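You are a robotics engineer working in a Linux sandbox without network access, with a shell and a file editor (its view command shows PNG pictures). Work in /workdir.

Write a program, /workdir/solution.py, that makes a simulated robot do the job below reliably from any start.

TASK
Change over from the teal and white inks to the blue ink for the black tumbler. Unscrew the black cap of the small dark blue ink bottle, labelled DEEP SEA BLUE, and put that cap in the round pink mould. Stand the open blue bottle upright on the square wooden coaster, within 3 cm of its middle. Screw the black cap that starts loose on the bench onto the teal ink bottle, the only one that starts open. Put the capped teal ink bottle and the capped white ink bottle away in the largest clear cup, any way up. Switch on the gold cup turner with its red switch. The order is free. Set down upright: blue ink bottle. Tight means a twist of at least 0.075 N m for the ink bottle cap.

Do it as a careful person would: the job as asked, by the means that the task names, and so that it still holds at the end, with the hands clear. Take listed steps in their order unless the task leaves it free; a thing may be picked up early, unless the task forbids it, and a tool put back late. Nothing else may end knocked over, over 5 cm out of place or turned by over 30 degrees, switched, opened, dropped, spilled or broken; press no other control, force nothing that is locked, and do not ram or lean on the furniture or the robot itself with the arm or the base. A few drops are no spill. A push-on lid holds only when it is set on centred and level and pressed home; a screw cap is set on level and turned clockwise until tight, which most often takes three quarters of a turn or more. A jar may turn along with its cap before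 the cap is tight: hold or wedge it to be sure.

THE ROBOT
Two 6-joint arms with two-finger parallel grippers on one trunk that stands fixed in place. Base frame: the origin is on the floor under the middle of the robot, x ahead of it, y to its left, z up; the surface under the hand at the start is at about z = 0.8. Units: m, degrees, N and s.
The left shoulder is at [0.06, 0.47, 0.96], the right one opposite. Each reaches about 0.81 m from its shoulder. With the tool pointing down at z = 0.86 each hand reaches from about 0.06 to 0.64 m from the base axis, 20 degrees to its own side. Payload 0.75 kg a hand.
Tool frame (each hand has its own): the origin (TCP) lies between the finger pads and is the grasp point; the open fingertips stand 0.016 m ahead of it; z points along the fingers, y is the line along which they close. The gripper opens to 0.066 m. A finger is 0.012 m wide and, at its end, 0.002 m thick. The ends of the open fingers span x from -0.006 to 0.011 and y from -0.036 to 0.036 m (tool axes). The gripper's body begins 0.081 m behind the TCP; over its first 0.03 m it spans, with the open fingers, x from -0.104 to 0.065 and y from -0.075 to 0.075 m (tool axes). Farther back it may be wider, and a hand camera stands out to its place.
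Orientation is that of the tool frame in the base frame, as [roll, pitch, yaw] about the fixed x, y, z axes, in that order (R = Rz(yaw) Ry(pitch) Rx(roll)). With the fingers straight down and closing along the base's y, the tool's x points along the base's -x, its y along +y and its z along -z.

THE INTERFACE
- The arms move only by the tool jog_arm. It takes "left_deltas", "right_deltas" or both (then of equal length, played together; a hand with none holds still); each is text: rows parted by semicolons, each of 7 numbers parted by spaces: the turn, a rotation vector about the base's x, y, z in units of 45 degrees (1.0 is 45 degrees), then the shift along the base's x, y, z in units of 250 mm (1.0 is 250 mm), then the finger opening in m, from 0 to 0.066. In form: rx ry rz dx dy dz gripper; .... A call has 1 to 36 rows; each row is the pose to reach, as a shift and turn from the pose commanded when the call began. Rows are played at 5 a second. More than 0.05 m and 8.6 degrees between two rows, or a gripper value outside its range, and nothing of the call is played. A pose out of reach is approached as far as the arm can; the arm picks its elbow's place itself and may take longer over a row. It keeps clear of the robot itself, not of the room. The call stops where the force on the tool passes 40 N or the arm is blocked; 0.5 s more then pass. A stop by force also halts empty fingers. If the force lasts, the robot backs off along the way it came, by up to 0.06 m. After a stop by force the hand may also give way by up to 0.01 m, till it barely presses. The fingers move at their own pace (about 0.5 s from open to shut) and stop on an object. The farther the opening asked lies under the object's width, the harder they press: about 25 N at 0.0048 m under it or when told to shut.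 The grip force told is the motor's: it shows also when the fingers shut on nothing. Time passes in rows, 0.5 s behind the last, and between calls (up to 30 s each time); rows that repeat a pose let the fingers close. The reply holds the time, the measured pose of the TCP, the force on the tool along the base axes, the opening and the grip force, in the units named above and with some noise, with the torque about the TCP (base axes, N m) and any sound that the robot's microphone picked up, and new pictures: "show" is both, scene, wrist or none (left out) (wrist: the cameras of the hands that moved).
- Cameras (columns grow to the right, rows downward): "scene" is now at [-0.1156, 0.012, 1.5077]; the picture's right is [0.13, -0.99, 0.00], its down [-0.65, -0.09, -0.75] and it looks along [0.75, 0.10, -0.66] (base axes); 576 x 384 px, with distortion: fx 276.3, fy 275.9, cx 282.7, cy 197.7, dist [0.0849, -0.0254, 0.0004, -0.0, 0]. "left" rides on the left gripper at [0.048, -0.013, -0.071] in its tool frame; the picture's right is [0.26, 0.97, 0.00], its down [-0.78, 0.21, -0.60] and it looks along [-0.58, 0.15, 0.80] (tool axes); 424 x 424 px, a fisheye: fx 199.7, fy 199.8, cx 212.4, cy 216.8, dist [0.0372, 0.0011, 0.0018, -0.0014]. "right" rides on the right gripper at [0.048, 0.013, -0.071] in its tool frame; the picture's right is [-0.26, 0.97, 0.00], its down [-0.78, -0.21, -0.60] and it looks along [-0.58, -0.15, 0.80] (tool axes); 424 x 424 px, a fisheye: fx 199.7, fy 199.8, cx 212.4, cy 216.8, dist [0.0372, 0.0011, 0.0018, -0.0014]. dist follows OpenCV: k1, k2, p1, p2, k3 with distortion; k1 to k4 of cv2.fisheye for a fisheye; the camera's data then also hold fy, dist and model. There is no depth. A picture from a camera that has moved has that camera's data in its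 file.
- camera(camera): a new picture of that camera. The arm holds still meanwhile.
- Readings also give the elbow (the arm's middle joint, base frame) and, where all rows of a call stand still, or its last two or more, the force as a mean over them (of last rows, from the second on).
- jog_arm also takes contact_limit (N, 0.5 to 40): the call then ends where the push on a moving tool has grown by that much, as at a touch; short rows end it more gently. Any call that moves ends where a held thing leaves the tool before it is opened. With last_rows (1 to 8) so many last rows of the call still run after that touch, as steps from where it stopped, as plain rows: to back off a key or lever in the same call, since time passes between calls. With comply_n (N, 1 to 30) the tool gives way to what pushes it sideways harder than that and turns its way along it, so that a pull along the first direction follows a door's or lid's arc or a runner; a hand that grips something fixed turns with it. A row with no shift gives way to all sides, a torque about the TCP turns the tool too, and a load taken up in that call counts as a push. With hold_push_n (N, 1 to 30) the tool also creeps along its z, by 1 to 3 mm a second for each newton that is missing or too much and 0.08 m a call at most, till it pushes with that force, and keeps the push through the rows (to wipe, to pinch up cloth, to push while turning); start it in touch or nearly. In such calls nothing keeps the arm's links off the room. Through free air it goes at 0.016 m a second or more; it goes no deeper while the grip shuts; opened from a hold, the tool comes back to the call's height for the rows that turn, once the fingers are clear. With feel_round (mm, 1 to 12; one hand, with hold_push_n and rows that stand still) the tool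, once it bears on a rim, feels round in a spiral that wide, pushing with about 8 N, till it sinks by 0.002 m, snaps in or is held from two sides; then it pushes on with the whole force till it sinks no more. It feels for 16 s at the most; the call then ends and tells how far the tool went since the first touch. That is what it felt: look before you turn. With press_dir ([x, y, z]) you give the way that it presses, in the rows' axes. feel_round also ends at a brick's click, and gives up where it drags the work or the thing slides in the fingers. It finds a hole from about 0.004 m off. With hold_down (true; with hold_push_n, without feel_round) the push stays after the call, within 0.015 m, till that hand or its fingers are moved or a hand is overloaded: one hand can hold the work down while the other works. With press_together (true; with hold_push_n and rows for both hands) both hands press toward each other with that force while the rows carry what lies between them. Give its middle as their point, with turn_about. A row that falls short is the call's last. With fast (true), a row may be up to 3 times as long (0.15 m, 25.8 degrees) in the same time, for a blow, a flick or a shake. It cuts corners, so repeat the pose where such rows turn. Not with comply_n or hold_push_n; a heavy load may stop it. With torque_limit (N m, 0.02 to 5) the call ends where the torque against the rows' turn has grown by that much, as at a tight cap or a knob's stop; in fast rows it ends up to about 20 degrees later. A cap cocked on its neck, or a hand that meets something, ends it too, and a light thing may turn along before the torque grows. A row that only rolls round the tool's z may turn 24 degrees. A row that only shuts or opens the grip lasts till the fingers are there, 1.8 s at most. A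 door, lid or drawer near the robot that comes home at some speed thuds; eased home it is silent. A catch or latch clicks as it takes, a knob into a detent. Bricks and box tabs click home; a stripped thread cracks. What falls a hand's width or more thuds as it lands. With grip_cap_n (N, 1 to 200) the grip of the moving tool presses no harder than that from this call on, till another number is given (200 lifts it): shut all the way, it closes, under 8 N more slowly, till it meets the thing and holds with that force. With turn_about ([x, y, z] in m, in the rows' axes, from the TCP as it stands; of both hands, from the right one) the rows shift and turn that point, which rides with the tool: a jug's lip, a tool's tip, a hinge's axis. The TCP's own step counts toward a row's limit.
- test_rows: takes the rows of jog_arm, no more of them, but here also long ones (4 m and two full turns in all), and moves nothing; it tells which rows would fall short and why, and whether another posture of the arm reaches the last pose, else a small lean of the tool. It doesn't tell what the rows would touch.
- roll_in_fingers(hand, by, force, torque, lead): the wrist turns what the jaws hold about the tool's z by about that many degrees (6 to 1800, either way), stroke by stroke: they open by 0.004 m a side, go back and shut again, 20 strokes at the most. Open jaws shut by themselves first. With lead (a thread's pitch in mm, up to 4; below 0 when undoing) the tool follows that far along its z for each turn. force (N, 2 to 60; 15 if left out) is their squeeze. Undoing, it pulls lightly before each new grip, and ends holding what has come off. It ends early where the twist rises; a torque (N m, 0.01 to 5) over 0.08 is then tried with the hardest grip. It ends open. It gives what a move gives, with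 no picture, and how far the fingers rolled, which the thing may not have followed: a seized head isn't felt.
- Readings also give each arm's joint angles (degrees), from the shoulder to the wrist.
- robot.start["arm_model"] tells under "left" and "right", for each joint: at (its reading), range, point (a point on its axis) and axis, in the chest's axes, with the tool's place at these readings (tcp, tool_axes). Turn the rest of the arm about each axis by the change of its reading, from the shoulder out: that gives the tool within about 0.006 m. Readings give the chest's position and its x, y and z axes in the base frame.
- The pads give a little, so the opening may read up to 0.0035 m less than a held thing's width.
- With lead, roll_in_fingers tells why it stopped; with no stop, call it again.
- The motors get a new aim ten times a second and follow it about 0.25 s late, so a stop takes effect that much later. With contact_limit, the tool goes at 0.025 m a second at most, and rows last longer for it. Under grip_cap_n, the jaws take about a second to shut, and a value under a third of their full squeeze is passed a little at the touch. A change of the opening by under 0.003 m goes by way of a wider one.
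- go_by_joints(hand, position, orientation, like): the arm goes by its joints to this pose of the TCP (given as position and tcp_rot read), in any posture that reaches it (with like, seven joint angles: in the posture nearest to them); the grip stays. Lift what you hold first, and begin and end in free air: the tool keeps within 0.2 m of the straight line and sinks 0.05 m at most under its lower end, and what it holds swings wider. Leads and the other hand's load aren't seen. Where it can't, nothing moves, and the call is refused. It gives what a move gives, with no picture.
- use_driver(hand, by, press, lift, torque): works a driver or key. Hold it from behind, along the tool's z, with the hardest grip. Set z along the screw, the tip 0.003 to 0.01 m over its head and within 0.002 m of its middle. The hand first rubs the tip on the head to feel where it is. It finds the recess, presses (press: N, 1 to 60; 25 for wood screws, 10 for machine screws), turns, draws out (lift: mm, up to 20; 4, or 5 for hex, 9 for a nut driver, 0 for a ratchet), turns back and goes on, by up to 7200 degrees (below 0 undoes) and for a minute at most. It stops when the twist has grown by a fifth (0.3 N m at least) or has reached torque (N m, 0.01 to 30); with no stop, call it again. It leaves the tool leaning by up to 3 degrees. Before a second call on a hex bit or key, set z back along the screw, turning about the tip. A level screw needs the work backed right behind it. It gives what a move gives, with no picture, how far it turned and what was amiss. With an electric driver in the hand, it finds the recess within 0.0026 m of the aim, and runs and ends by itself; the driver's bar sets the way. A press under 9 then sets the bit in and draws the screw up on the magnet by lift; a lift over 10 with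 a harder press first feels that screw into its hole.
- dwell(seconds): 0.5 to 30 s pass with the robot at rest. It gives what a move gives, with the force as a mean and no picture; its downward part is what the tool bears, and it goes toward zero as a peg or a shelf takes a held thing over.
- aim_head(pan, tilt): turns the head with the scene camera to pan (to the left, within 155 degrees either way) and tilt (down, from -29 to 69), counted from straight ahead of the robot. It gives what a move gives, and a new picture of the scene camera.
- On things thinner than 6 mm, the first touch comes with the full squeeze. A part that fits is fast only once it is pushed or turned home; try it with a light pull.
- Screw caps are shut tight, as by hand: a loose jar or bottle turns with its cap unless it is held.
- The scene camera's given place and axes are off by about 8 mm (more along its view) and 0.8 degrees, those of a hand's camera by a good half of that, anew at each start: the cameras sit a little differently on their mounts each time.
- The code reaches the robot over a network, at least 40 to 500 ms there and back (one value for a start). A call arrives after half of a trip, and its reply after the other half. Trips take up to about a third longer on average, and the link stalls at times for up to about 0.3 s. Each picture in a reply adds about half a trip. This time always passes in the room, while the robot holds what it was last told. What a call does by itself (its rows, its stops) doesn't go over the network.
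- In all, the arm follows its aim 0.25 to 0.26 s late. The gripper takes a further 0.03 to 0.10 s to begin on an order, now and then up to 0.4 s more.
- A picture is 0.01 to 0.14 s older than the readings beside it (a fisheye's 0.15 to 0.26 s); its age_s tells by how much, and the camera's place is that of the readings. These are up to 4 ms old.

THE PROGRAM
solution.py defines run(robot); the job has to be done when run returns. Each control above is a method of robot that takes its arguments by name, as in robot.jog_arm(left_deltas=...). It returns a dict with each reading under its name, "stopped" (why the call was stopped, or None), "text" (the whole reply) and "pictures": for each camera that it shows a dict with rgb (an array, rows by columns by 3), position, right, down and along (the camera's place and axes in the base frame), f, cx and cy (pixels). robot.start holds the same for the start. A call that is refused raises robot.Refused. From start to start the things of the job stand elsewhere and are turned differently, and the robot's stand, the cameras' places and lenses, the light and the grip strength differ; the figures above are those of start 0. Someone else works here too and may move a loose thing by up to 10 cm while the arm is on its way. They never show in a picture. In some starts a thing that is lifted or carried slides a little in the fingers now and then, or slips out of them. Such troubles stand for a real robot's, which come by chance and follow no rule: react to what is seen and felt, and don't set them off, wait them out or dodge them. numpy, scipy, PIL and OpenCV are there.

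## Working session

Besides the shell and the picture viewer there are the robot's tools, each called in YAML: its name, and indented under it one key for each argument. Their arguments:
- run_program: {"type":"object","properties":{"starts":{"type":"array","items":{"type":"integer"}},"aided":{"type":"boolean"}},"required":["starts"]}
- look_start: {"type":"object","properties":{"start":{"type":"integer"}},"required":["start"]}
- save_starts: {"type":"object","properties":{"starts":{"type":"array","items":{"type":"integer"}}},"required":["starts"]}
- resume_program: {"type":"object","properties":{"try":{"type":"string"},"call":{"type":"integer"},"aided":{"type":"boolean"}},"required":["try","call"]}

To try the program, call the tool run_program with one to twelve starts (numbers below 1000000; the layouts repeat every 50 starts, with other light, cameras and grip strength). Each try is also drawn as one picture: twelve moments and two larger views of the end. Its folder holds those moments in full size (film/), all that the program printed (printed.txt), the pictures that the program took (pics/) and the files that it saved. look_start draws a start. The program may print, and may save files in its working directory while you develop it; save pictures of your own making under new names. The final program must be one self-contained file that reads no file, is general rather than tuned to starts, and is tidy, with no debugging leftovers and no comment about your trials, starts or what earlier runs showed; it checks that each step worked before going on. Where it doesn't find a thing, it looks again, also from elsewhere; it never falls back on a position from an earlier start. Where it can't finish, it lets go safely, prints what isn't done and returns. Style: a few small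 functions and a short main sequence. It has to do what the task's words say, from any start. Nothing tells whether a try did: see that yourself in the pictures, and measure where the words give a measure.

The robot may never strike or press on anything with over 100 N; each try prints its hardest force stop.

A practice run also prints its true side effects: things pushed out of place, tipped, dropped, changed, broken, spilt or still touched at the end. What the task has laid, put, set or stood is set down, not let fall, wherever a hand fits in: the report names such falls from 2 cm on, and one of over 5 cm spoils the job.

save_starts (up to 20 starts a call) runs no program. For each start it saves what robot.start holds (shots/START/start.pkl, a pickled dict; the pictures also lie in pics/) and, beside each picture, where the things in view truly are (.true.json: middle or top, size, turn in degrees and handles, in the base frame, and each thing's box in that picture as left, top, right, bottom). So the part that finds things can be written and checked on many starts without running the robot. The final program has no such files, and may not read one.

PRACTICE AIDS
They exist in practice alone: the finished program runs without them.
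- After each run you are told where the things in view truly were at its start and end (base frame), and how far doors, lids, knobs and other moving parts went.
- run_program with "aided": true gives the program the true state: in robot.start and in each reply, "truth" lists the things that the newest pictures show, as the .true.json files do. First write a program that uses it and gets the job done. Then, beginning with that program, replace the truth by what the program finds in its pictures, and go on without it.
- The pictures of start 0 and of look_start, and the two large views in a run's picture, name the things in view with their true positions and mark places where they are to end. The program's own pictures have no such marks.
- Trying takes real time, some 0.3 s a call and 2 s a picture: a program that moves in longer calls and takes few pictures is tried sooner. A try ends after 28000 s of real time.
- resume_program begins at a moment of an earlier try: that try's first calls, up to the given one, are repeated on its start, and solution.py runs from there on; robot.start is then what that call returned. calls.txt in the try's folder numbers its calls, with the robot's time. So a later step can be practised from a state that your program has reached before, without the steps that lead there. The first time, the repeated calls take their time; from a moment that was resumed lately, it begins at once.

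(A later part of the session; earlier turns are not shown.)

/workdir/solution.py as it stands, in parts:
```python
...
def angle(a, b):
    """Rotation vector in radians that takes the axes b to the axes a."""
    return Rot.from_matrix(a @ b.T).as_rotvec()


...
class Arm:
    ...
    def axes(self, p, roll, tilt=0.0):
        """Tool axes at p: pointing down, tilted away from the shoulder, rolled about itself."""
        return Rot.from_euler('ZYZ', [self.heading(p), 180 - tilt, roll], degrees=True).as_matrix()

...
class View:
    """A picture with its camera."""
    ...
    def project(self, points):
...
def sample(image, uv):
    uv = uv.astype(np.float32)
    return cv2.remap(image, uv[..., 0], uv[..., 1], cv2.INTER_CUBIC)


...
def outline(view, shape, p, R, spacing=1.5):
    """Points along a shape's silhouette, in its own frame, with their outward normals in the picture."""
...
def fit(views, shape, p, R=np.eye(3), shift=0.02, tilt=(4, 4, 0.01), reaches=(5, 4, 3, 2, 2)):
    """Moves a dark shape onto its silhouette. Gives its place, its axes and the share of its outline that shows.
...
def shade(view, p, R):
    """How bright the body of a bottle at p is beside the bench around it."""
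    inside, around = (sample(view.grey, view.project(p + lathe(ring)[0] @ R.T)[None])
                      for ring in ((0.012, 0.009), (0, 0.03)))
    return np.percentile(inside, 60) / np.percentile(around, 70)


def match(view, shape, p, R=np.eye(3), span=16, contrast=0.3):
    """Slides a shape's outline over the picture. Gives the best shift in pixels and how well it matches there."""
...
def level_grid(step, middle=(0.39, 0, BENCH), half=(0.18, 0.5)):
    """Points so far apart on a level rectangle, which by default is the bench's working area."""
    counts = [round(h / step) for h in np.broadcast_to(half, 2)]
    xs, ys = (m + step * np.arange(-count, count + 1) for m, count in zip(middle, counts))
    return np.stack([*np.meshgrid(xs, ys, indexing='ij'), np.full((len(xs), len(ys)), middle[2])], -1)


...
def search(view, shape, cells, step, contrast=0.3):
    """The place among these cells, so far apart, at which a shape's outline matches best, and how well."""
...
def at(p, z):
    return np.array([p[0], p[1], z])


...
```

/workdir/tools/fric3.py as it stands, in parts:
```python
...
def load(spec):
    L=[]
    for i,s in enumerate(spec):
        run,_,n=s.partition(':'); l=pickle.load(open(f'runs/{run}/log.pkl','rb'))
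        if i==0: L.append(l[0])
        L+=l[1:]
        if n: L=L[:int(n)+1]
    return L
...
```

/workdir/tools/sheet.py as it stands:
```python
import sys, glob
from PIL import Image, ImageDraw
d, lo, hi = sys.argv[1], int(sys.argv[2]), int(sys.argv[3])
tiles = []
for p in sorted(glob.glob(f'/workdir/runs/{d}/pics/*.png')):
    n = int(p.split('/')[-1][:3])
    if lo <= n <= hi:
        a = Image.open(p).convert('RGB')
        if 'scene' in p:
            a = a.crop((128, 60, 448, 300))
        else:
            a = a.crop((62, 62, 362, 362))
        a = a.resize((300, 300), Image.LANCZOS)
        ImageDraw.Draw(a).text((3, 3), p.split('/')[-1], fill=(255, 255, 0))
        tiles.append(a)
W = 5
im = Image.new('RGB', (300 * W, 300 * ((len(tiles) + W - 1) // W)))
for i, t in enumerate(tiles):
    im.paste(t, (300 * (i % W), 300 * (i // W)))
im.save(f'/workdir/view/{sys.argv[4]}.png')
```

View /workdir/view/a41.png

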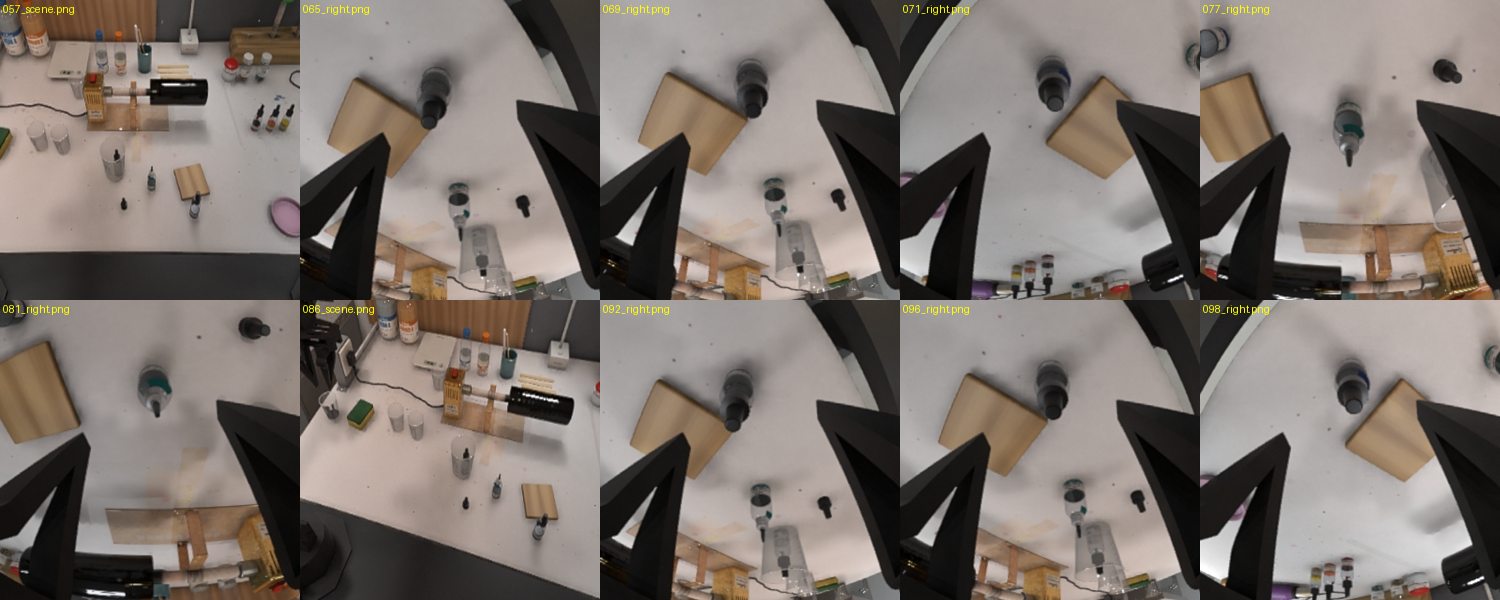

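View /workdir/view/a40.png

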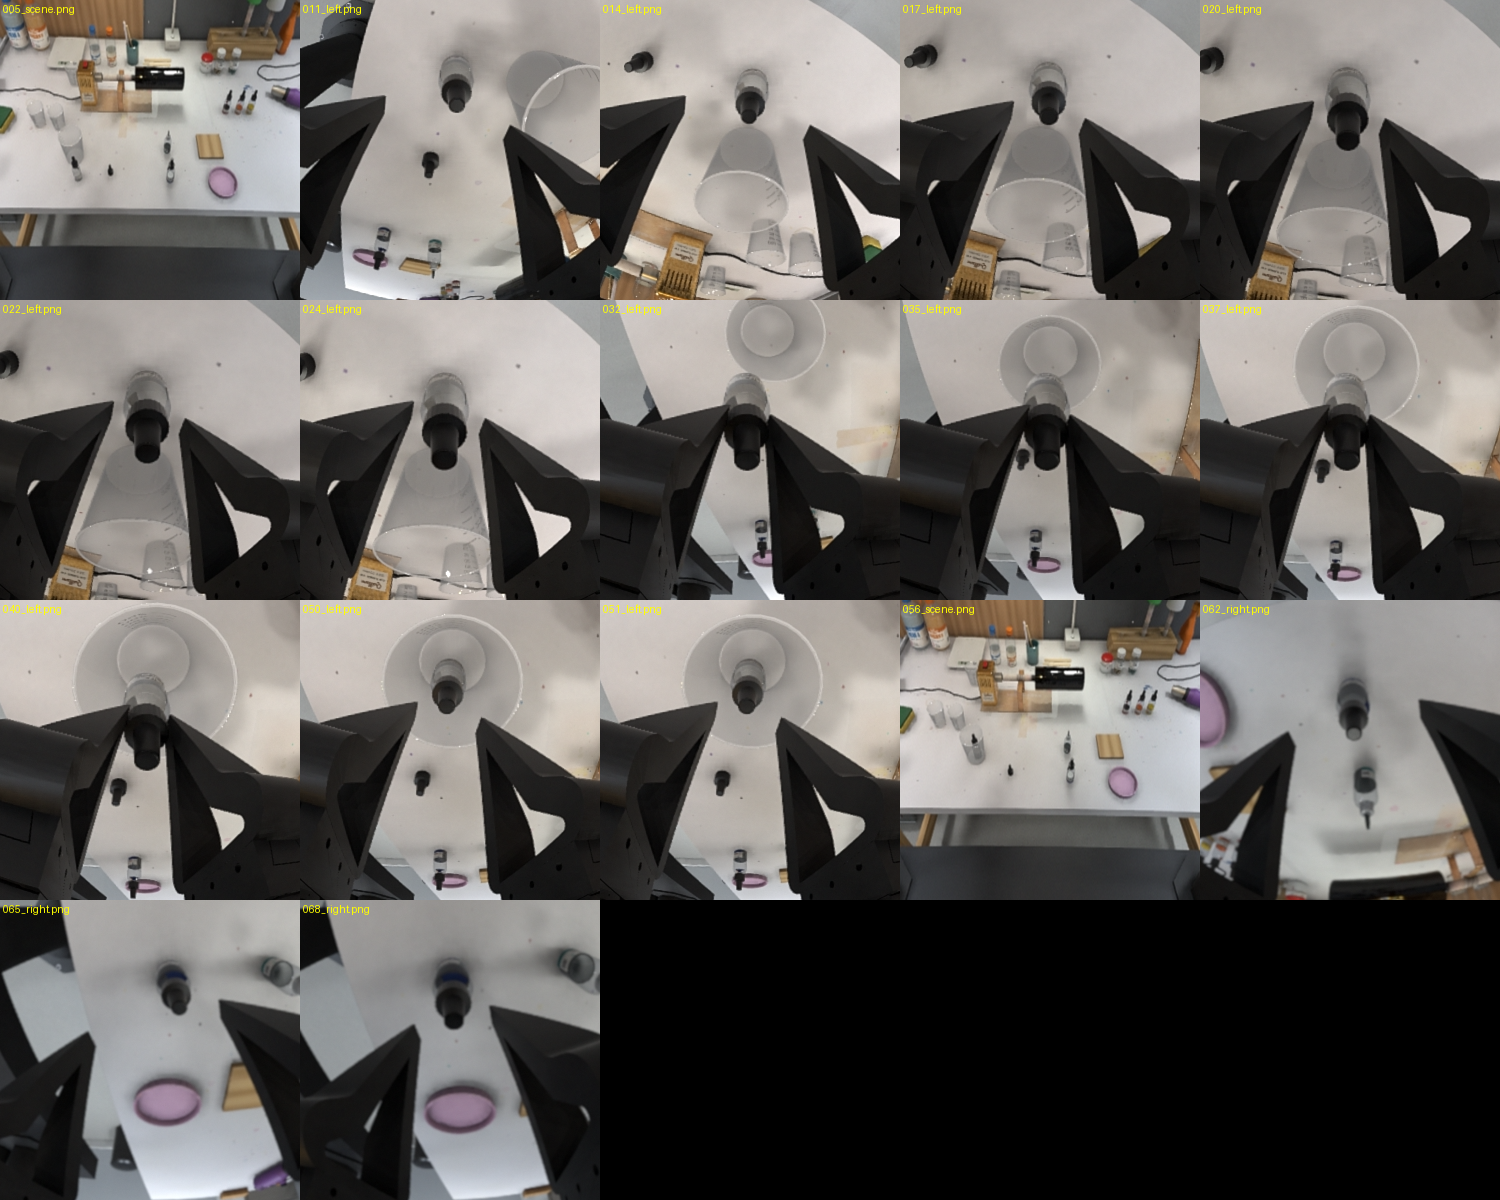

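```bash
cd /workdir; cat runs/039_start41/pics/069_right.json | head -c 900; echo; cat > /tmp/replay41.py <<'E'
import sys, json, numpy as np
sys.path.insert(0, '/workdir')
from PIL import Image
import solution as S
def view(p):
    j = json.load(open(p + '.json')); j['rgb'] = np.array(Image.open(p + '.png').convert('RGB'))
    return S.View(j)
d = '/workdir/runs/039_start41/pics/'
for a, b in (('069', '071'), ('096', '098')):
    views = [view(d + a + '_right'), view(d + b + '_right')]
    kind = S.DARK; shape = kind.mark + S.BODY
    p0 = np.array([0.3, -0.15, 0.8])
    p, score = S.search(views[0], shape, S.level_grid(0.02, p0, 0.04).reshape(-1, 3), 0.02)
    print('search', p.round(4), score)
    p, R, s = S.fit(views[:1], shape, p, shift=(0.02, 0.02, 0.002), tilt=(2, 2, 0.01))
    print('fit1', p.round(4), s)
    p, R, score = S.fit(views, shape, p, R, reaches=(10, 8, 6, 4, 3, 2, 2))
    print('fit2', p.round(4), score, np.degrees(S.angle(R, np.eye(3))).round(1))
    print('marked', [S.match(v, kind.mark, p, R, 1)[1] for v in views], 'shade', [S.shade(v, p, R) for v in views])
E
python3 /tmp/replay41.py
```

```text
{"position": [0.2683, -0.1927, 0.9999], "right": [-0.731, 0.6825, 0.0027], "down": [0.548, 0.5846, 0.5983], "along": [0.4067, 0.4387, -0.8013], "f": 199.7, "cx": 212.4, "cy": 216.8, "fy": 199.8, "dist": [0.0372, 0.0011, 0.0018, -0.0014], "model": "fisheye", "age_s": 0.253}
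search [ 0.3011 -0.1562  0.8   ] 0.8720268115662692
fit1 [ 0.3013 -0.1566  0.8008] 0.8507887875878966
fit2 [ 0.3014 -0.1558  0.7968] 0.7634403428861073 [-0.9  0.3 -0. ]
marked [np.float64(0.8207605535333807), np.float64(0.8233578205108643)] shade [np.float32(0.32201383), np.float32(0.29362833)]
search [ 0.301  -0.1558  0.8   ] 0.8973958151681083
fit1 [ 0.3015 -0.1565  0.8005] 0.8753456740410297
fit2 [ 0.3012 -0.1558  0.7968] 0.7810230135117602 [-0.9  0.4 -0. ]
marked [np.float64(0.846518965328441), np.float64(0.828996600526752)] shade [np.float32(0.32535866), np.float32(0.29718134)]
```

```bash
cd /workdir; cat tools/margins.sh; grep -n "say(" dev/skills.py dev/main.py dev/see.py dev/find.py | head -60; ls runs | sed 's/_start.*//' | uniq -c | tail -22; grep -h "locate" runs/032_*/debug.txt | head -8
```

```text
cd /workdir; F=$(for r in $@; do ls runs/${r}_*/debug.txt; done)
for pat in "\] calib" "search white" "search dark" "search open" "search cap" "holder seen" "\] above" "  over" "  cup" "\] stands" ; do echo "$pat: $(cat $F | grep -- "$pat" | awk '{print $NF}' | sort -n | head -14 | tr '\n' ' ') n=$(cat $F | grep -c -- "$pat")"; done
echo "locate: $(cat $F | grep '\] locate' | sed -E 's/.*score ([0-9.]+) mark ([0-9.]+) body [0-9.]+ ([a-z]+).*/\1 \2 \3/' | sort -n | head -16 | tr '\n' ',')"
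echo "switch: $(cat $F | grep '\] switch' | sed -E 's/.*\] ([0-9.]+).*/\1/' | sort -n | head -10 | tr '\n' ' ')"
echo "held: $(cat $F | grep '\] held' | awk '{print $4}' | sort -n | sed -n '1,4p;$p' | tr '\n' ' ')"
echo "take: $(cat $F | grep '\] take ' | awk '{print $4,$8}' | sort -k1,1 -k2n | awk '{if($1!=k){if(k)print k,a,b; k=$1;a=$2} b=$2} END{print k,a,b}' | tr '\n' ',')"
echo "loosened w,Mz: $(cat $F | grep '\] loosened' | sed -E 's/.* w ([0-9.]+) Fz [-0-9.]+ Mz ([-0-9.]+).* rel ([0-9]+)/\1 \2 \3/' | tr '\n' ',')"
echo "tight: $(cat $F | grep '\] tight' | sed -E 's/.* w ([0-9.]+) Fz [-0-9.]+ Mz ([-0-9.]+).*/\1 \2/' | tr '\n' ',')"
dev/skills.py:64:        say('calib', arm.hand, mm((arm.p - p) @ arm.R), round(score, 2))
dev/skills.py:82:        say('search', kn(kind), p, round(score, 2))
dev/skills.py:94:    say('locate', p, 'seen lean', Rot.from_matrix(R).as_rotvec(degrees=True).round(1), 'score', round(score, 2), 'mark', round(marked, 2), 'body', round(body, 2), kn(kind), truth(kind, p))
dev/skills.py:105:    say('  track drift', mm(q - p), 'off', mm(arm.p + arm.R @ PADS - q), round(score, 2))
dev/skills.py:139:    say('take', kn(kind), 'roll', roll, 'width', arm.width, 'foot', mm(arm.foot), 'force', arm.read('gripper_force'))
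dev/skills.py:156:        say('  touch', mm(height), mm(arm.p - p), arm.read('ft_force'))
dev/skills.py:207:        say('lying', p, round(yaw), 'roll', round(roll), round(_, 2), round(score, 2))
dev/skills.py:243:    say('stands', mm(q - p), round(score, 2))
dev/skills.py:258:    say('hangs', round(alike, 2))
dev/skills.py:302:        say('  near', mm(arm.p - seat))
dev/skills.py:340:        say('holder seen', mm(offset @ want), (np.degrees(angle(R, holder.R)) @ want).round(1), round(score, 2))
dev/skills.py:377:        say('above', p, round(score, 2))
dev/skills.py:388:    say('  cup', mm(seen - cup), round(score, 2))
dev/skills.py:420:        say('switch', p, round(score, 2), tilt)
dev/skills.py:428:        say('  press', mm(arm.p - tip))
dev/main.py:69:        say('relay', near.hand, tilt, p, spot, clear)
dev/main.py:89:            say('seek failed', kn(kind), p)
dev/main.py:97:        say('strays', np.round(strays, 3).tolist())
dev/main.py:108:                say('spot', spot)
dev/main.py:128:        say('  over', mm(seen - p), round(score, 2))
dev/main.py:158:            say('NOT STANDING!')
dev/main.py:200:        say('switch', p, round(score, 2))
dev/main.py:212:                say('=====', step.__name__)
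dev/main.py:247:            say('NOT DONE!', step.__name__)
      2 018
      2 019
      3 020
      3 021
      8 022
     10 023
      4 024
      8 025
      3 026
      8 027
      8 028
     12 029
      4 030
      4 031
     12 032
      4 033
      3 034
      3 035
      3 036
      3 037
     10 038
     10 039
[11 16s] locate [0.3508 0.2513 0.7968] seen lean [ 1.6  0.3 -0. ] score 0.82 mark 1.0 body 0.71 white ('true', [-0.8, -1.3])
[57 82s] locate [ 0.3527 -0.1067  0.7983] seen lean [-1.6  2.4 -0. ] score 0.72 mark 1.0 body 0.35 dark ('true', [-2.7, 6.7])
[153 234s] locate [ 0.3265 -0.0238  0.7961] seen lean [ 0.2 -1.  -0. ] score 0.84 mark 1.0 body 0.36 open ('true', [-0.5, -4.2])
[181 274s] locate [0.311  0.008  0.7968] seen lean [1.4 0.9 0. ] score 0.8 mark 1.0 body 0.36 open ('true', [-1.0, -3.0])
[198 297s] locate [0.3737 0.1343 0.7936] seen lean [-1.5  1.6 -0. ] score 1.0 mark 1.0 body 0.22 cap ('true', [-3.7, -4.3])
[14 24s] locate [0.2957 0.2444 0.7977] seen lean [-3.9  0.2 -0. ] score 0.83 mark 0.98 body 0.72 white ('true', [4.3, 5.6])
[61 104s] locate [ 0.3029 -0.1043  0.7968] seen lean [-2.6  0.5 -0. ] score 0.78 mark 1.0 body 0.32 dark ('true', [-2.9, 4.3])
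[160 289s] locate [ 0.3577 -0.0159  0.7992] seen lean [-2.8  0.9 -0. ] score 0.72 mark 1.0 body 0.39 open ('true', [4.3, 5.9])
```

```bash
cd /workdir; cat dev/dbg.py; cat mk.sh; cat tools/strip.py; cat tools/lab.py | head -60
```

```text
import pickle, time
np.set_printoptions(precision=4,suppress=True,linewidth=200)
class Log:
    def __init__(s,robot):
        s.robot=robot; s.start=robot.start; s.Refused=robot.Refused; s.log=[('start',{},robot.start)]; s.out=open('debug.txt','w'); s.clock=0
        global LOG; LOG=s
    def __getattr__(s,name):
        def f(**k):
            r=getattr(s.robot,name)(**k); s.log.append((name,k,r)); s.clock=r.get('clock',s.clock)
            if r.get('stopped'): say('STOP',name,r['stopped'])
            for key in r:
                if 'sound' in key or 'heard' in key: say('SOUND',key,r[key])
            return r
        return f
    def dump(s): pickle.dump(s.log,open('log.pkl','wb')); s.out.close()
def say(*a): print('[%d %.0fs]'%(len(LOG.log)-1,LOG.clock),*a,file=LOG.out,flush=True)
def tag(t,**k): LOG.log[-1][1].update(tag=t,**k)
def mm(v): return np.round(np.asarray(v)*1000,1)
def T(n,near=None):
    for nm,k,r in LOG.log[::-1]:
        c=[t for t in r.get('truth',[]) if t['name']==n and (near is None or near(np.array(t['centre'])))]
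        if c: return c[0]
NAMES={'dark':'blue ink bottle','white':'white ink bottle','open':'teal ink bottle','cap':'ink bottle cap'}
def kn(k): return ['cap','white' if k.dark<0 else 'dark','open'][k.look]
def truth(name,p):
    t=T(NAMES[kn(name)],lambda c:norm((c-p)[:2])<.04)
    return t and ('true',mm(np.array(t['centre'])-p)[:2].tolist())
def show(arm,label):
    LOG.camera(camera=arm.hand); tr=LOG.log[-1][2].get('truth',[]); near=lambda t:norm((np.array(t['centre'])-arm.p)[:2])
    bs=sorted([t for t in tr if t['name'].endswith('ink bottle')],key=near); cs=sorted([t for t in tr if t['name']=='ink bottle cap'],key=near)
    out=''
    if bs and near(bs[0])<.05: b=bs[0]; out+=f" {b['name'][:5]} {b['centre']} tilt {b['tilt']} yaw {b['yaw']:.0f}"
    else: b=None
    if cs and near(cs[0])<.05:
        c=cs[0]; out+=f" cap {mm(np.array(c['centre'])-b['centre']).astype(int).tolist() if b else c['centre']} tilt {c['tilt']}"+(f" rel {(c['yaw']-b['yaw'])%360:.0f}" if b else '')
    for t in tr:
        if t['name'] in('large mixing cup','wooden coaster','coaster mould') and near(t)<.05: out+=f" in {t['name'].split()[-1]} {t['centre']}"
    say(label,'| tcp',arm.p.round(3),'roll %.0f'%arm.roll,'w',arm.width,'Fz',arm.read('ft_force')[2],'Mz',arm.read('moment')[2],'|'+out)


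def show_trouble(job,trouble):
    say('TROUBLE',trouble)
    for arm in job.arms: show(arm,'then'); tag('trouble')
    job.link.call('camera',camera='scene'); tag('trouble')
cd /workdir; cat dev/core.py dev/see.py dev/find.py dev/dbg.py dev/skills.py dev/main.py > solution.py; python3 -m pyflakes solution.py 2>/dev/null | grep -v unused; python3 -m py_compile solution.py
"""Builds the final solution.py from dev/ without the debugging lines."""
import re
parts=[open(f'/workdir/dev/{n}.py').read().strip('\n') for n in('core','see','find','skills','main')]
lines=[l for l in '\n\n\n'.join(parts).split('\n') if not re.match(r'\s*(say\(|tag\(|show\(|show_trouble\(|robot = Log|robot\.dump)',l)]
open('/workdir/solution.py','w').write('\n'.join(lines)+'\n')
import sys,pickle,glob
sys.path.insert(0,'/workdir/tools')
from mont import mont
import os
exec(''.join(open('/workdir/dev/'+f).read() for f in ('core.py','see.py','find.py')))
np.set_printoptions(precision=4,suppress=True,linewidth=200)
def mm(v): return np.round(np.asarray(v)*1000,1)
class Fake:
    def __init__(s,start): s.now=dict(start)
def replay(run):
    """yields (i,name,args,reply,link,arms)"""
    L=pickle.load(open(f'/workdir/runs/{run}/log.pkl','rb')); link=Fake(L[0][2]); arms={h:Arm(link,h) for h in('left','right')}
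    for i,(n,k,r) in enumerate(L):
        link.now.update(r); yield i,n,k,r,link,arms
def bgr(v,gamma=0.8): return (255*(np.clip(v.rgb[:,:,::-1],0,255)/255.)**gamma).astype(np.uint8)
def draw(v,shape,p,R,half=45,k=4,centre=None,gamma=0.7):
    P,n=outline(v,shape,p,R); uv=v.project(p+P@R.T); d,w=edges(v,uv,n,2)
    c=np.clip(np.round((uv.min(0)+uv.max(0))/2 if centre is None else centre),0,600).astype(int)
    hx,hy=np.broadcast_to(half,2)
    im=cv2.copyMakeBorder(bgr(v,gamma),400,800,400,800,0)[c[1]+400-hy:c[1]+400+hy,c[0]+400-hx:c[0]+400+hx]
    im=cv2.resize(im,None,fx=k,fy=k,interpolation=cv2.INTER_CUBIC)
    for u,a,b in zip(uv,d,w):
        q=((u-c+[hx,hy]+.5)*k-.5); cv2.circle(im,tuple(int(round(x)) for x in q),1,(0,255,0) if abs(a)<1 and b>.4 else (0,0,255),-1)
    return im
def label(im,t): cv2.putText(im,str(t),(4,14),0,.5,(0,255,255)); return im
def handview(arm,r):
    v=View(r['pictures'][arm.hand]); v.position,v.axes=arm.p+arm.R@arm.mount,arm.leaning(arm.p)@v.axes; return v
def calib(arm,view):
    shape=finger_shape(WIDE); px,sc=match(view,shape,arm.p,arm.R,20)
    p,_,score=fit([view],shape,slide([view],arm.p,px,arm.R.T[:2]),arm.R,0.01,0.01,(10,8,6,4,3,2,2))
    arm.mount=arm.mount+(arm.p-p)@arm.R
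```

```bash
cd /workdir; for f in runs/0{27,28,29,30,31,32,33,34,35,36}_*/debug.txt; do grep -H '\] locate' $f | sed -E 's#runs/([^/]*)/debug.txt:\[([0-9]+) .*score ([0-9.]+) mark ([-0-9.]+) body ([0-9.na]+) ([a-z]+) (.*)#\6 \4 \3 \5 \1 \2 \7#'; done > /tmp/loc.txt; wc -l /tmp/loc.txt; for k in dark white open cap; do echo "== $k"; grep "^$k" /tmp/loc.txt | sort -k2 -n | head -12; done; echo; echo "None:"; grep None /tmp/loc.txt | head -30
```

```text
415 /tmp/loc.txt
== dark
dark 0.41 0.33 0.33 030_start1 344 None
dark 0.44 0.36 0.26 030_start5 233 ('true', [-25.8, -11.9])
dark 0.48 0.41 0.35 036_start1 312 None
dark 0.49 0.46 0.43 036_start5 230 None
dark 0.51 0.45 0.43 036_start5 293 None
dark 0.52 0.47 0.5 031_start5 368 None
dark 0.61 0.5 0.36 031_start11 218 None
dark 0.63 0.48 0.47 031_start5 222 None
dark 0.66 0.51 0.46 036_start5 475 None
dark 0.68 0.51 0.47 036_start5 352 None
dark 0.7 0.54 0.5 036_start5 534 None
dark 0.71 0.5 0.47 031_start5 297 None
== white
white 0.54 0.25 1.0 031_start7 375 ('true', [34.5, -19.4])
white 0.54 0.26 0.93 036_start7 288 ('true', [33.3, -15.7])
white 0.59 0.24 0.86 031_start5 463 None
white 0.63 0.32 0.94 031_start5 500 None
white 0.68 0.4 0.05 027_start21 15 None
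white 0.68 0.4 0.91 030_start7 359 None
white 0.69 0.33 0.81 031_start5 635 None
white 0.71 0.32 0.84 031_start5 533 None
white 0.72 0.32 0.81 031_start5 600 None
white 0.76 0.31 0.8 031_start5 568 None
white 0.76 0.46 0.92 030_start5 449 None
white 0.76 0.68 0.37 036_start1 448 None
== open
open 0.08 0.0 0.57 029_start51 324 ('true', [9.4, 10.0])
open 0.13 0.0 0.55 029_start51 285 ('true', [8.3, 9.3])
open 0.3 0.57 0.96 029_start12 182 ('true', [-17.6, 10.0])
open 0.33 0.58 0.98 029_start12 191 ('true', [-8.6, 2.2])
open 0.99 0.75 0.94 029_start10 154 ('true', [-0.3, 0.6])
open 0.99 0.83 0.99 028_start0 185 ('true', [-1.5, -2.5])
open 0.99 0.84 0.97 028_start25 157 ('true', [6.2, 10.3])
open 1.0 0.58 0.79 027_start16 149 ('true', [-2.4, -4.6])
open 1.0 0.62 1.0 027_start20 149 ('true', [-3.0, 3.1])
open 1.0 0.63 0.4 032_start55 146 ('true', [-0.1, -0.4])
open 1.0 0.66 0.93 027_start24 138 ('true', [0.4, 2.1])
open 1.0 0.67 0.34 032_start63 159 ('true', [-2.2, 2.8])
== cap
cap 0.54 0.41 0.45 034_start16 98 None
cap 0.56 0.4 0.28 031_start11 59 ('true', [4.4, 6.0])
cap 0.58 0.35 0.46 035_start5 502 None
cap 0.58 0.36 0.51 035_start5 394 None
cap 0.58 0.39 0.43 034_start16 148 None
cap 0.6 0.39 0.45 035_start5 411 None
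cap 0.6 0.45 0.44 035_start5 425 None
cap 0.63 0.51 0.52 027_start23 174 None
cap 0.65 0.44 0.48 035_start5 243 None
cap 0.7 0.49 0.48 036_start5 70 None
cap 0.71 0.41 0.25 035_start5 496 ('true', [7.3, 5.2])
cap 0.71 0.45 0.48 035_start5 66 None

None:
white 0.68 0.4 0.05 027_start21 15 None
cap 0.63 0.51 0.52 027_start23 174 None
dark 0.82 0.46 0.85 027_start26 114 None
white 0.94 0.62 0.58 029_start54 35 None
white 0.99 0.64 0.88 029_start54 72 None
dark 1.0 0.75 0.68 030_start1 330 None
dark 0.41 0.33 0.33 030_start1 344 None
white 0.96 0.65 0.27 030_start11 168 None
white 0.88 0.67 0.27 030_start11 211 None
white 0.95 0.76 0.32 030_start11 225 None
white 0.95 0.65 0.27 030_start11 240 None
white 0.88 0.65 0.26 030_start11 262 None
white 0.95 0.77 0.32 030_start11 274 None
white 0.94 0.63 0.29 030_start11 290 None
white 0.92 0.66 0.27 030_start11 312 None
white 0.93 0.8 0.32 030_start11 326 None
dark 1.0 0.72 0.72 030_start5 244 None
white 0.76 0.46 0.92 030_start5 449 None
dark 1.0 0.63 0.75 030_start7 196 None
white 0.82 0.71 0.3 030_start7 349 None
white 0.68 0.4 0.91 030_start7 359 None
white 0.82 0.69 0.32 030_start7 388 None
dark 1.0 0.74 0.67 031_start1 125 None
white 0.81 0.6 0.32 031_start1 274 None
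white 0.8 0.65 0.32 031_start1 361 None
dark 1.0 0.57 0.7 031_start11 207 None
dark 0.61 0.5 0.36 031_start11 218 None
white 0.8 0.54 0.32 031_start11 358 None
white 0.89 0.67 0.35 031_start11 367 None
white 0.82 0.56 0.32 031_start11 392 None
```

```bash
cd /workdir; echo "kind mark score body"; echo "-- dark, mark>=0.7"; awk '$1=="dark" && $2>=0.7 && $2<0.97' /tmp/loc.txt | sort -k2 -n; echo "-- dark mark>=.97: n, min score, body range"; awk '$1=="dark" && $2>=0.97 {print $3,$4,$5,$7}' /tmp/loc.txt | sort -n | head -8;  awk '$1=="dark" && $2>=0.97 {print $4,$5,$7}' /tmp/loc.txt | sort -n | tail -10; echo "-- white true"; awk '$1=="white" && $7!="None"' /tmp/loc.txt | sort -k2 -n | head -14;  awk '$1=="white" && $7!="None"' /tmp/loc.txt | sort -k4 -n | head -8; echo "-- cap"; awk '$1=="cap" && $2>=0.7 && $2<0.99' /tmp/loc.txt | sort -k2 -n; awk '$1=="cap" && $2>=0.99' /tmp/loc.txt | sort -k3 -n | head -8
```

```text
kind mark score body
-- dark, mark>=0.7
dark 0.7 0.54 0.5 036_start5 534 None
dark 0.71 0.5 0.47 031_start5 297 None
dark 0.73 0.55 0.39 036_start5 412 None
dark 0.75 0.54 0.37 031_start5 406 None
dark 0.77 0.73 1.0 028_start28 62 ('true', [4.4, 4.9])
dark 0.77 0.78 0.96 028_start27 56 ('true', [2.8, 1.6])
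dark 0.79 0.71 0.96 027_start24 54 ('true', [7.2, -9.7])
dark 0.8 0.72 0.94 028_start0 58 ('true', [-3.8, 6.6])
dark 0.82 0.46 0.85 027_start26 114 None
dark 0.82 0.73 0.95 028_start27 96 ('true', [2.6, 1.3])
dark 0.82 0.83 0.96 027_start16 56 ('true', [-5.4, 4.6])
dark 0.84 0.61 0.96 028_start29 59 ('true', [1.8, 0.9])
dark 0.86 0.69 0.97 027_start22 53 ('true', [-3.9, 1.8])
dark 0.86 0.85 0.95 027_start20 52 ('true', [-3.9, 1.5])
dark 0.88 0.63 0.96 027_start23 58 ('true', [2.3, -11.9])
dark 0.88 0.66 0.97 027_start25 53 ('true', [3.2, -4.7])
dark 0.88 0.85 0.97 028_start7 64 ('true', [1.4, 3.1])
dark 0.89 0.55 0.98 028_start25 55 ('true', [2.5, -4.4])
dark 0.9 0.82 0.94 028_start21 63 ('true', [-0.7, 0.0])
dark 0.91 0.73 0.97 027_start26 124 ('true', [1.0, -1.1])
dark 0.96 0.81 0.96 028_start9 61 ('true', [-2.2, 1.9])
-- dark mark>=.97: n, min score, body range
0.57 0.7 031_start11 None
0.6 0.74 036_start5 None
0.63 0.75 030_start7 None
0.64 0.74 031_start5 None
0.64 0.74 036_start7 None
0.64 0.99 029_start29 ('true',
0.65 0.98 029_start54 ('true',
0.66 0.33 032_start63 ('true',
0.96 029_start58 ('true',
0.97 029_start10 ('true',
0.97 029_start13 ('true',
0.97 029_start64 ('true',
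0.98 029_start54 ('true',
0.99 029_start28 ('true',
0.99 029_start29 ('true',
0.99 029_start51 ('true',
0.99 029_start56 ('true',
0.99 029_start61 ('true',
-- white true
white 0.54 0.25 1.0 031_start7 375 ('true', [34.5, -19.4])
white 0.54 0.26 0.93 036_start7 288 ('true', [33.3, -15.7])
white 0.96 0.82 0.67 031_start7 449 ('true', [-0.8, 0.2])
white 0.98 0.72 0.15 029_start28 14 ('true', [3.4, 0.2])
white 0.98 0.76 0.6 030_start5 337 ('true', [4.1, -2.9])
white 0.98 0.76 0.71 032_start54 14 ('true', [2.9, -0.4])
white 0.98 0.81 0.05 029_start13 11 ('true', [1.8, 3.8])
white 0.98 0.81 0.74 032_start63 14 ('true', [2.1, 3.8])
white 0.98 0.82 0.05 029_start51 14 ('true', [5.0, 5.9])
white 0.98 0.83 0.72 032_start51 14 ('true', [4.3, 5.6])
white 0.98 0.84 0.72 032_start60 13 ('true', [-1.4, 1.0])
white 0.98 0.89 0.1 029_start10 12 ('true', [-0.7, 0.3])
white 0.98 0.89 0.2 027_start21 24 ('true', [-0.2, 0.4])
white 0.98 0.91 0.14 029_start56 11 ('true', [0.5, -0.3])
white 0.98 0.81 0.05 029_start13 11 ('true', [1.8, 3.8])
white 0.98 0.82 0.05 029_start51 14 ('true', [5.0, 5.9])
white 0.99 0.73 0.08 028_start28 14 ('true', [3.7, 0.5])
white 0.98 0.89 0.1 029_start10 12 ('true', [-0.7, 0.3])
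white 0.99 0.75 0.1 029_start54 150 ('true', [1.6, 0.3])
white 1.0 0.85 0.11 027_start20 10 ('true', [0.5, 0.8])
white 1.0 0.88 0.11 028_start29 14 ('true', [0.6, -1.8])
white 0.99 0.89 0.12 027_start24 11 ('true', [-1.1, 0.4])
-- cap
cap 0.7 0.49 0.48 036_start5 70 None
cap 0.71 0.41 0.25 035_start5 496 ('true', [7.3, 5.2])
cap 0.71 0.45 0.48 035_start5 66 None
cap 0.75 0.56 0.2 035_start18 183 ('true', [-5.1, -0.6])
cap 0.76 0.46 0.48 034_start12 99 None
cap 0.76 0.51 0.21 030_start1 145 ('true', [9.7, 14.3])
cap 0.76 0.56 0.21 035_start5 317 ('true', [-0.5, 2.1])
cap 0.77 0.44 0.2 035_start5 229 ('true', [0.5, 2.1])
cap 0.78 0.52 0.21 030_start1 241 ('true', [-1.7, 5.2])
cap 0.78 0.52 0.21 035_start12 316 ('true', [-5.7, -4.5])
cap 0.78 0.59 0.19 031_start7 51 ('true', [0.5, 16.0])
cap 0.79 0.55 0.22 035_start5 145 ('true', [12.7, 5.0])
cap 0.8 0.49 0.22 030_start1 269 ('true', [10.4, 17.1])
cap 0.81 0.51 0.19 036_start1 51 ('true', [12.8, 20.9])
cap 0.81 0.52 0.21 030_start1 186 ('true', [13.4, 17.1])
cap 0.81 0.54 0.19 035_start18 47 ('true', [8.8, -0.3])
cap 0.81 0.56 0.22 031_start11 45 ('true', [16.7, -3.3])
cap 0.82 0.49 0.21 030_start1 104 ('true', [10.1, 20.7])
cap 0.82 0.53 0.21 030_start1 228 ('true', [9.6, 19.1])
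cap 0.82 0.56 0.19 035_start12 47 ('true', [-4.6, -1.5])
cap 0.82 0.57 0.19 036_start1 123 ('true', [14.5, 25.4])
cap 0.82 0.57 0.27 034_start12 173 ('true', [-19.3, 2.0])
cap 0.82 0.63 0.27 034_start12 428 ('true', [-15.3, 9.1])
cap 0.83 0.53 0.21 030_start1 51 ('true', [8.8, 19.3])
cap 0.84 0.62 0.2 035_start12 208 ('true', [-10.8, 5.0])
cap 0.84 0.65 0.2 030_start5 85 ('true', [-0.4, 4.4])
cap 0.85 0.56 0.2 030_start1 117 ('true', [-3.8, 4.0])
cap 0.85 0.6 0.24 034_start12 345 ('true', [-9.5, 9.6])
cap 0.85 0.64 0.24 034_start12 264 ('true', [-13.1, 6.3])
cap 0.85 0.66 0.18 031_start5 76 ('true', [13.7, -2.7])
cap 0.86 0.54 0.19 036_start5 53 ('true', [9.5, -8.4])
cap 0.86 0.6 0.19 035_start5 50 ('true', [11.5, 1.4])
cap 0.86 0.61 0.19 031_start5 118 ('true', [16.7, -1.3])
cap 0.86 0.65 0.19 031_start5 161 ('true', [13.6, -3.3])
cap 0.87 0.63 0.18 035_start12 190 ('true', [-7.0, 0.8])
cap 0.87 0.64 0.18 031_start5 140 ('true', [14.4, -0.9])
cap 0.87 0.66 0.2 030_start5 49 ('true', [-0.0, 2.8])
cap 0.88 0.56 0.19 031_start5 97 ('true', [11.0, -3.6])
cap 0.88 0.6 0.19 030_start1 200 ('true', [-3.9, 3.4])
cap 0.88 0.62 0.26 030_start7 51 ('true', [23.3, 13.7])
cap 0.88 0.65 0.19 034_start7 98 ('true', [-7.4, 8.1])
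cap 0.88 0.69 0.18 036_start1 194 ('true', [24.2, 11.1])
cap 0.89 0.64 0.19 031_start5 54 ('true', [14.0, -3.1])
cap 0.89 0.68 0.2 030_start5 67 ('true', [-2.3, 4.0])
cap 0.9 0.51 0.18 030_start1 65 ('true', [-4.0, 5.2])
cap 0.97 0.49 0.19 030_start1 282 ('true', [-5.6, 5.6])
cap 0.98 0.85 0.63 028_start29 198 ('true', [-0.2, -2.4])
cap 0.98 0.9 0.27 034_start16 157 ('true', [-1.3, -2.5])
cap 0.99 0.65 0.18 030_start1 158 ('true', [-11.9, 4.3])
cap 1.0 0.67 0.93 027_start23 168 ('true', [-6.2, -0.1])
cap 1.0 0.76 0.93 027_start23 211 ('true', [-3.1, -6.2])
cap 0.99 0.83 0.63 028_start29 243 ('true', [-0.7, -2.3])
cap 1.0 0.83 0.9 027_start23 289 ('true', [-7.5, -0.8])
cap 1.0 0.84 0.91 027_start25 207 ('true', [4.8, -8.2])
cap 1.0 0.85 0.88 027_start25 162 ('true', [5.4, -8.2])
cap 1.0 0.85 0.9 029_start28 180 ('true', [-0.6, 3.3])
```

```bash
cd /workdir; cat > /tmp/marks.py <<'E'
import sys, json, glob, re, numpy as np, cv2
sys.path.insert(0, '/workdir')
from PIL import Image
import solution as S
def view(p):
    j = json.load(open(p[:-4] + '.json')); j['rgb'] = np.array(Image.open(p).convert('RGB'))
    return S.View(j)
tiles = []
for d in sorted(glob.glob('/workdir/runs/03[789]_start*')):
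    pics = sorted(glob.glob(d + '/pics/*.png'))
    rights = [p for p in pics if 'right' in p and int(p.split('/')[-1][:3]) > 20]
    vs = [view(p) for p in rights[:3]]
    k = 0 if vs[0].axes[:, 0] @ vs[1].axes[:, 0] < 0.5 else 1
    views = vs[k:k + 2]
    kind = S.DARK; shape = kind.mark + S.BODY
    v = views[0]
    tcp = v.position + v.axes @ np.array([0, 0, 0])
    p0 = S.at((views[0].position + views[1].position) / 2, 0.8)
    p, score = S.search(views[0], shape, S.level_grid(0.02, p0, 0.06).reshape(-1, 3), 0.02)
    p, R, s = S.fit(views[:1], shape, p, shift=(0.02, 0.02, 0.002), tilt=(2, 2, 0.01))
    p, R, score = S.fit(views, shape, p, R, reaches=(10, 8, 6, 4, 3, 2, 2))
    m = [[round(float(S.match(v, kind.mark, p, R, 1, c)[1]), 2) for v in views] for c in (0.3, 0.2)]
    print(d[-11:], p.round(3), round(score, 2), m, [round(float(S.shade(v, p, R)), 2) for v in views])
    if max(m[0]) < 0.95:
        for v in views:
            P, n = S.outline(v, kind.mark, p, R, spacing=2); uv = v.project(p + P @ R.T)
            c = np.rint(uv.mean(0)).astype(int)
            im = cv2.resize(v.rgb[c[1]-35:c[1]+35, c[0]-35:c[0]+35, ::-1].astype(np.uint8), None, fx=5, fy=5, interpolation=cv2.INTER_CUBIC)
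            i, o = S.sample(v.grey, (uv - 1.5 * n)[None])[0], S.sample(v.grey, (uv + 1.5 * n)[None])[0]
            for u, st in zip(uv, (o - i) / (o + 30) / 0.3):
                cv2.circle(im, tuple(int(x) for x in (u - c + 35.5) * 5), 2, (0, 255, 0) if st > 0.8 else (0, 0, 255), -1)
            cv2.putText(im, d[-7:], (4, 14), 0, .5, (0, 255, 255))
            tiles.append(im)
while len(tiles) % 4: tiles.append(tiles[0] * 0)
cv2.imwrite('/workdir/view/marks.png', np.vstack([np.hstack(tiles[i:i + 4]) for i in range(0, len(tiles), 4)]))
E
python3 /tmp/marks.py
```

```text
037_start68 [ 0.346 -0.082  0.807] 0.51 [[0.99, 0.99], [1.0, 1.0]] [0.36, 0.36]
037_start71 [ 0.304 -0.2    0.793] 0.69 [[0.83, 0.97], [0.93, 1.0]] [0.3, 0.29]
037_start74 [ 0.3   -0.132  0.811] 0.39 [[0.44, 0.75], [0.5, 0.79]] [0.35, 0.6]
038_start30 [ 0.291 -0.059  0.799] 0.63 [[0.99, 0.41], [1.0, 0.44]] [0.38, 0.28]
038_start31 [ 0.288 -0.051  0.809] 0.71 [[0.91, 1.0], [0.95, 1.0]] [0.41, 0.27]
038_start32 [ 0.309 -0.055  0.786] 0.64 [[0.93, 0.95], [0.99, 0.98]] [0.29, 0.26]
038_start33 [ 0.296 -0.087  0.804] 0.58 [[0.99, 0.54], [1.0, 0.6]] [0.34, 0.36]
038_start34 [ 0.297 -0.055  0.794] 0.57 [[0.6, 1.0], [0.64, 1.0]] [0.44, 0.31]
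038_start35 [ 0.347 -0.141  0.8  ] 0.49 [[1.0, 0.28], [1.0, 0.3]] [0.46, 0.28]
038_start36 [ 0.298 -0.048  0.789] 0.56 [[0.9, 0.92], [0.95, 0.97]] [0.32, 0.28]
038_start37 [ 0.293 -0.053  0.798] 0.67 [[0.6, 1.0], [0.61, 1.0]] [0.41, 0.32]
038_start38 [ 0.313 -0.1    0.796] 0.49 [[0.99, 0.05], [1.0, 0.06]] [0.34, 0.79]
038_start39 [ 0.31  -0.183  0.804] 0.56 [[0.98, 0.94], [0.98, 0.99]] [0.31, 0.38]
039_start40 [ 0.408 -0.1    0.796] 0.62 [[0.97, 0.88], [1.0, 0.9]] [0.39, 0.32]
039_start41 [ 0.301 -0.156  0.797] 0.76 [[0.82, 0.82], [0.9, 0.89]] [0.32, 0.29]
039_start42 [ 0.301 -0.053  0.797] 0.62 [[0.78, 1.0], [0.82, 1.0]] [0.44, 0.28]
039_start43 [ 0.309 -0.201  0.803] 0.68 [[1.0, 1.0], [1.0, 1.0]] [0.37, 0.36]
039_start44 [ 0.289 -0.063  0.797] 0.5 [[0.92, 0.29], [0.95, 0.29]] [0.47, 0.29]
039_start45 [ 0.302 -0.047  0.807] 0.46 [[0.98, 0.98], [0.99, 1.0]] [0.39, 0.37]
039_start46 [ 0.286 -0.049  0.796] 0.45 [[0.79, 0.48], [0.83, 0.54]] [0.42, 0.27]
039_start47 [ 0.291 -0.063  0.799] 0.46 [[0.75, 0.3], [0.82, 0.3]] [0.39, 0.3]
039_start48 [ 0.284 -0.037  0.807] 0.4 [[0.93, 0.14], [0.94, 0.15]] [0.29, 0.25]
039_start49 [ 0.307 -0.147  0.795] 0.5 [[0.94, 0.39], [0.95, 0.45]] [0.33, 0.47]
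```

View /workdir/view/marks.png

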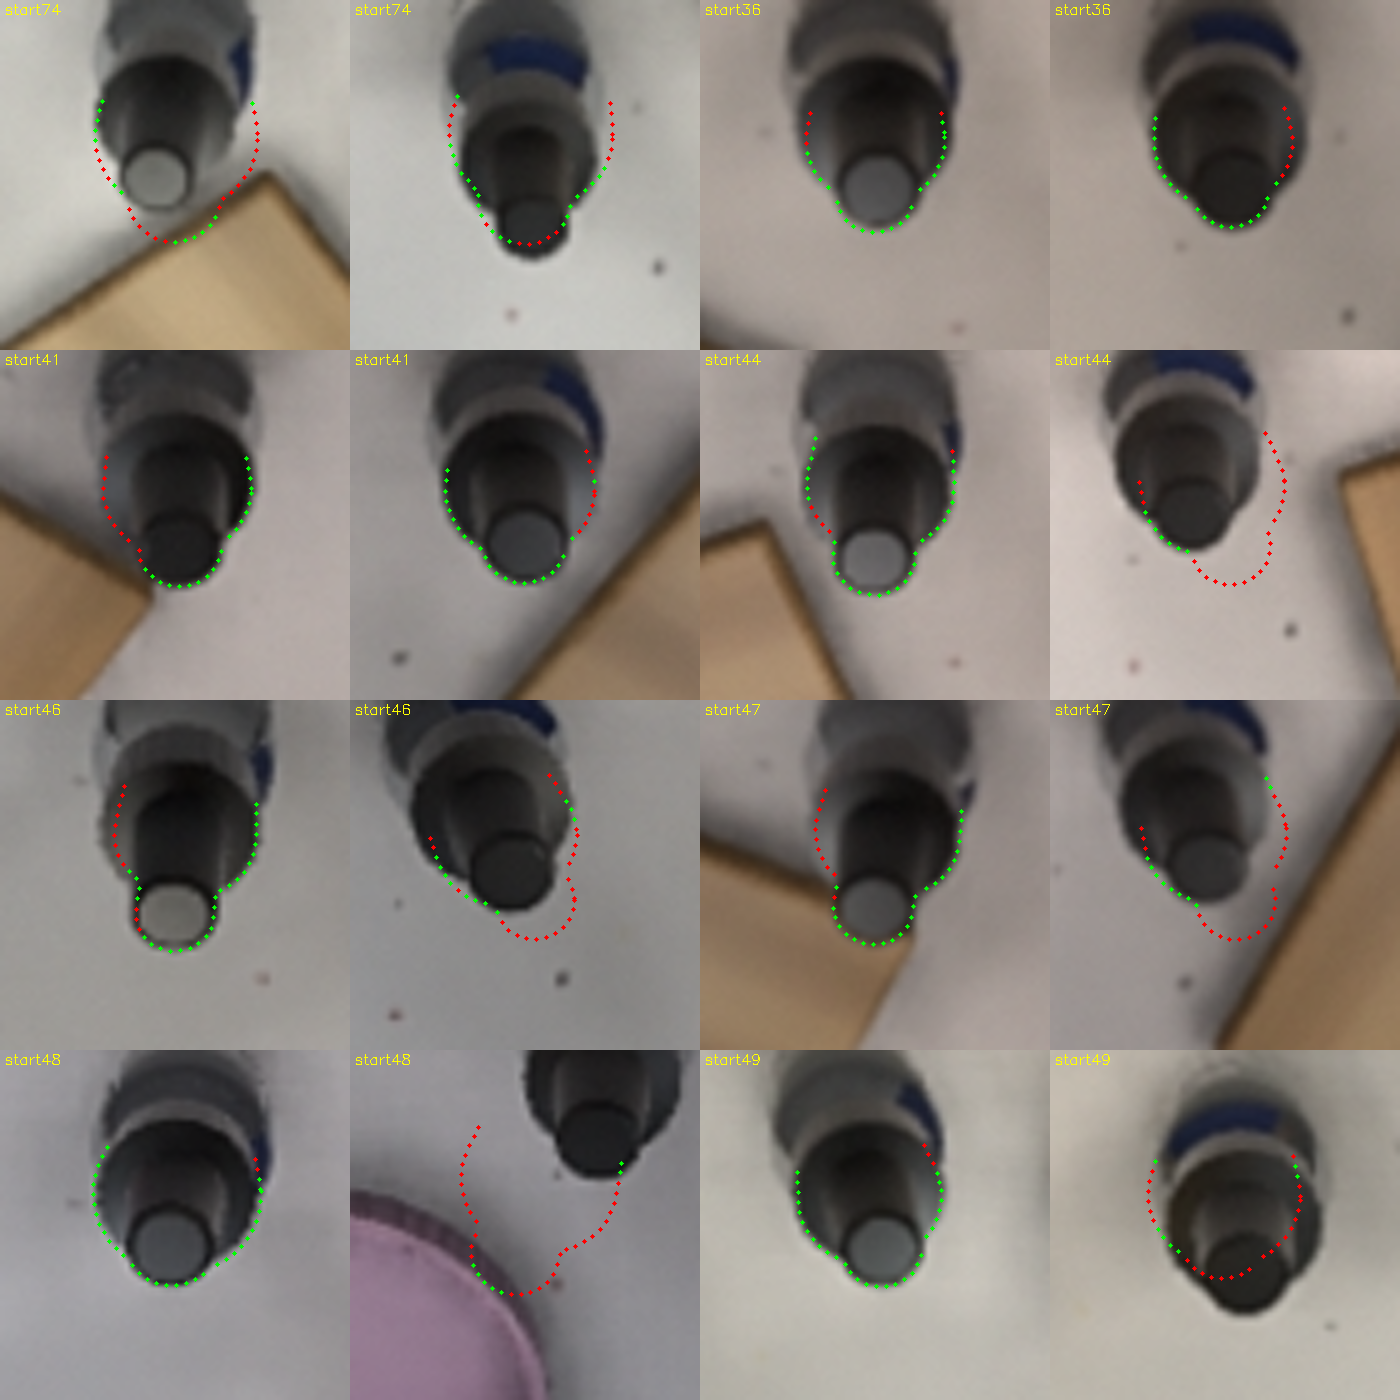

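```bash
cd /workdir; python3 tools/sheet.py 038_start36 191 284 a36; sed -n 183,205p runs/038_start36/calls.txt
```

```text
183 287.1 s jog_arm
184 289.2 s jog_arm
185 294.5 s jog_arm
186 297.1 s jog_arm
187 298.8 s jog_arm
188 300.3 s jog_arm
189 302.6 s jog_arm
190 304.8 s jog_arm
191 306.5 s jog_arm
192 308.6 s jog_arm
193 310.2 s jog_arm
194 312.1 s go_by_joints
195 313.4 s aim_head
196 315.7 s jog_arm
197 318.2 s jog_arm
198 322.1 s jog_arm
199 324.1 s jog_arm
200 325.8 s jog_arm
201 326.0 s camera
202 328.0 s jog_arm
203 328.2 s camera
204 330.3 s jog_arm
205 330.4 s camera
```

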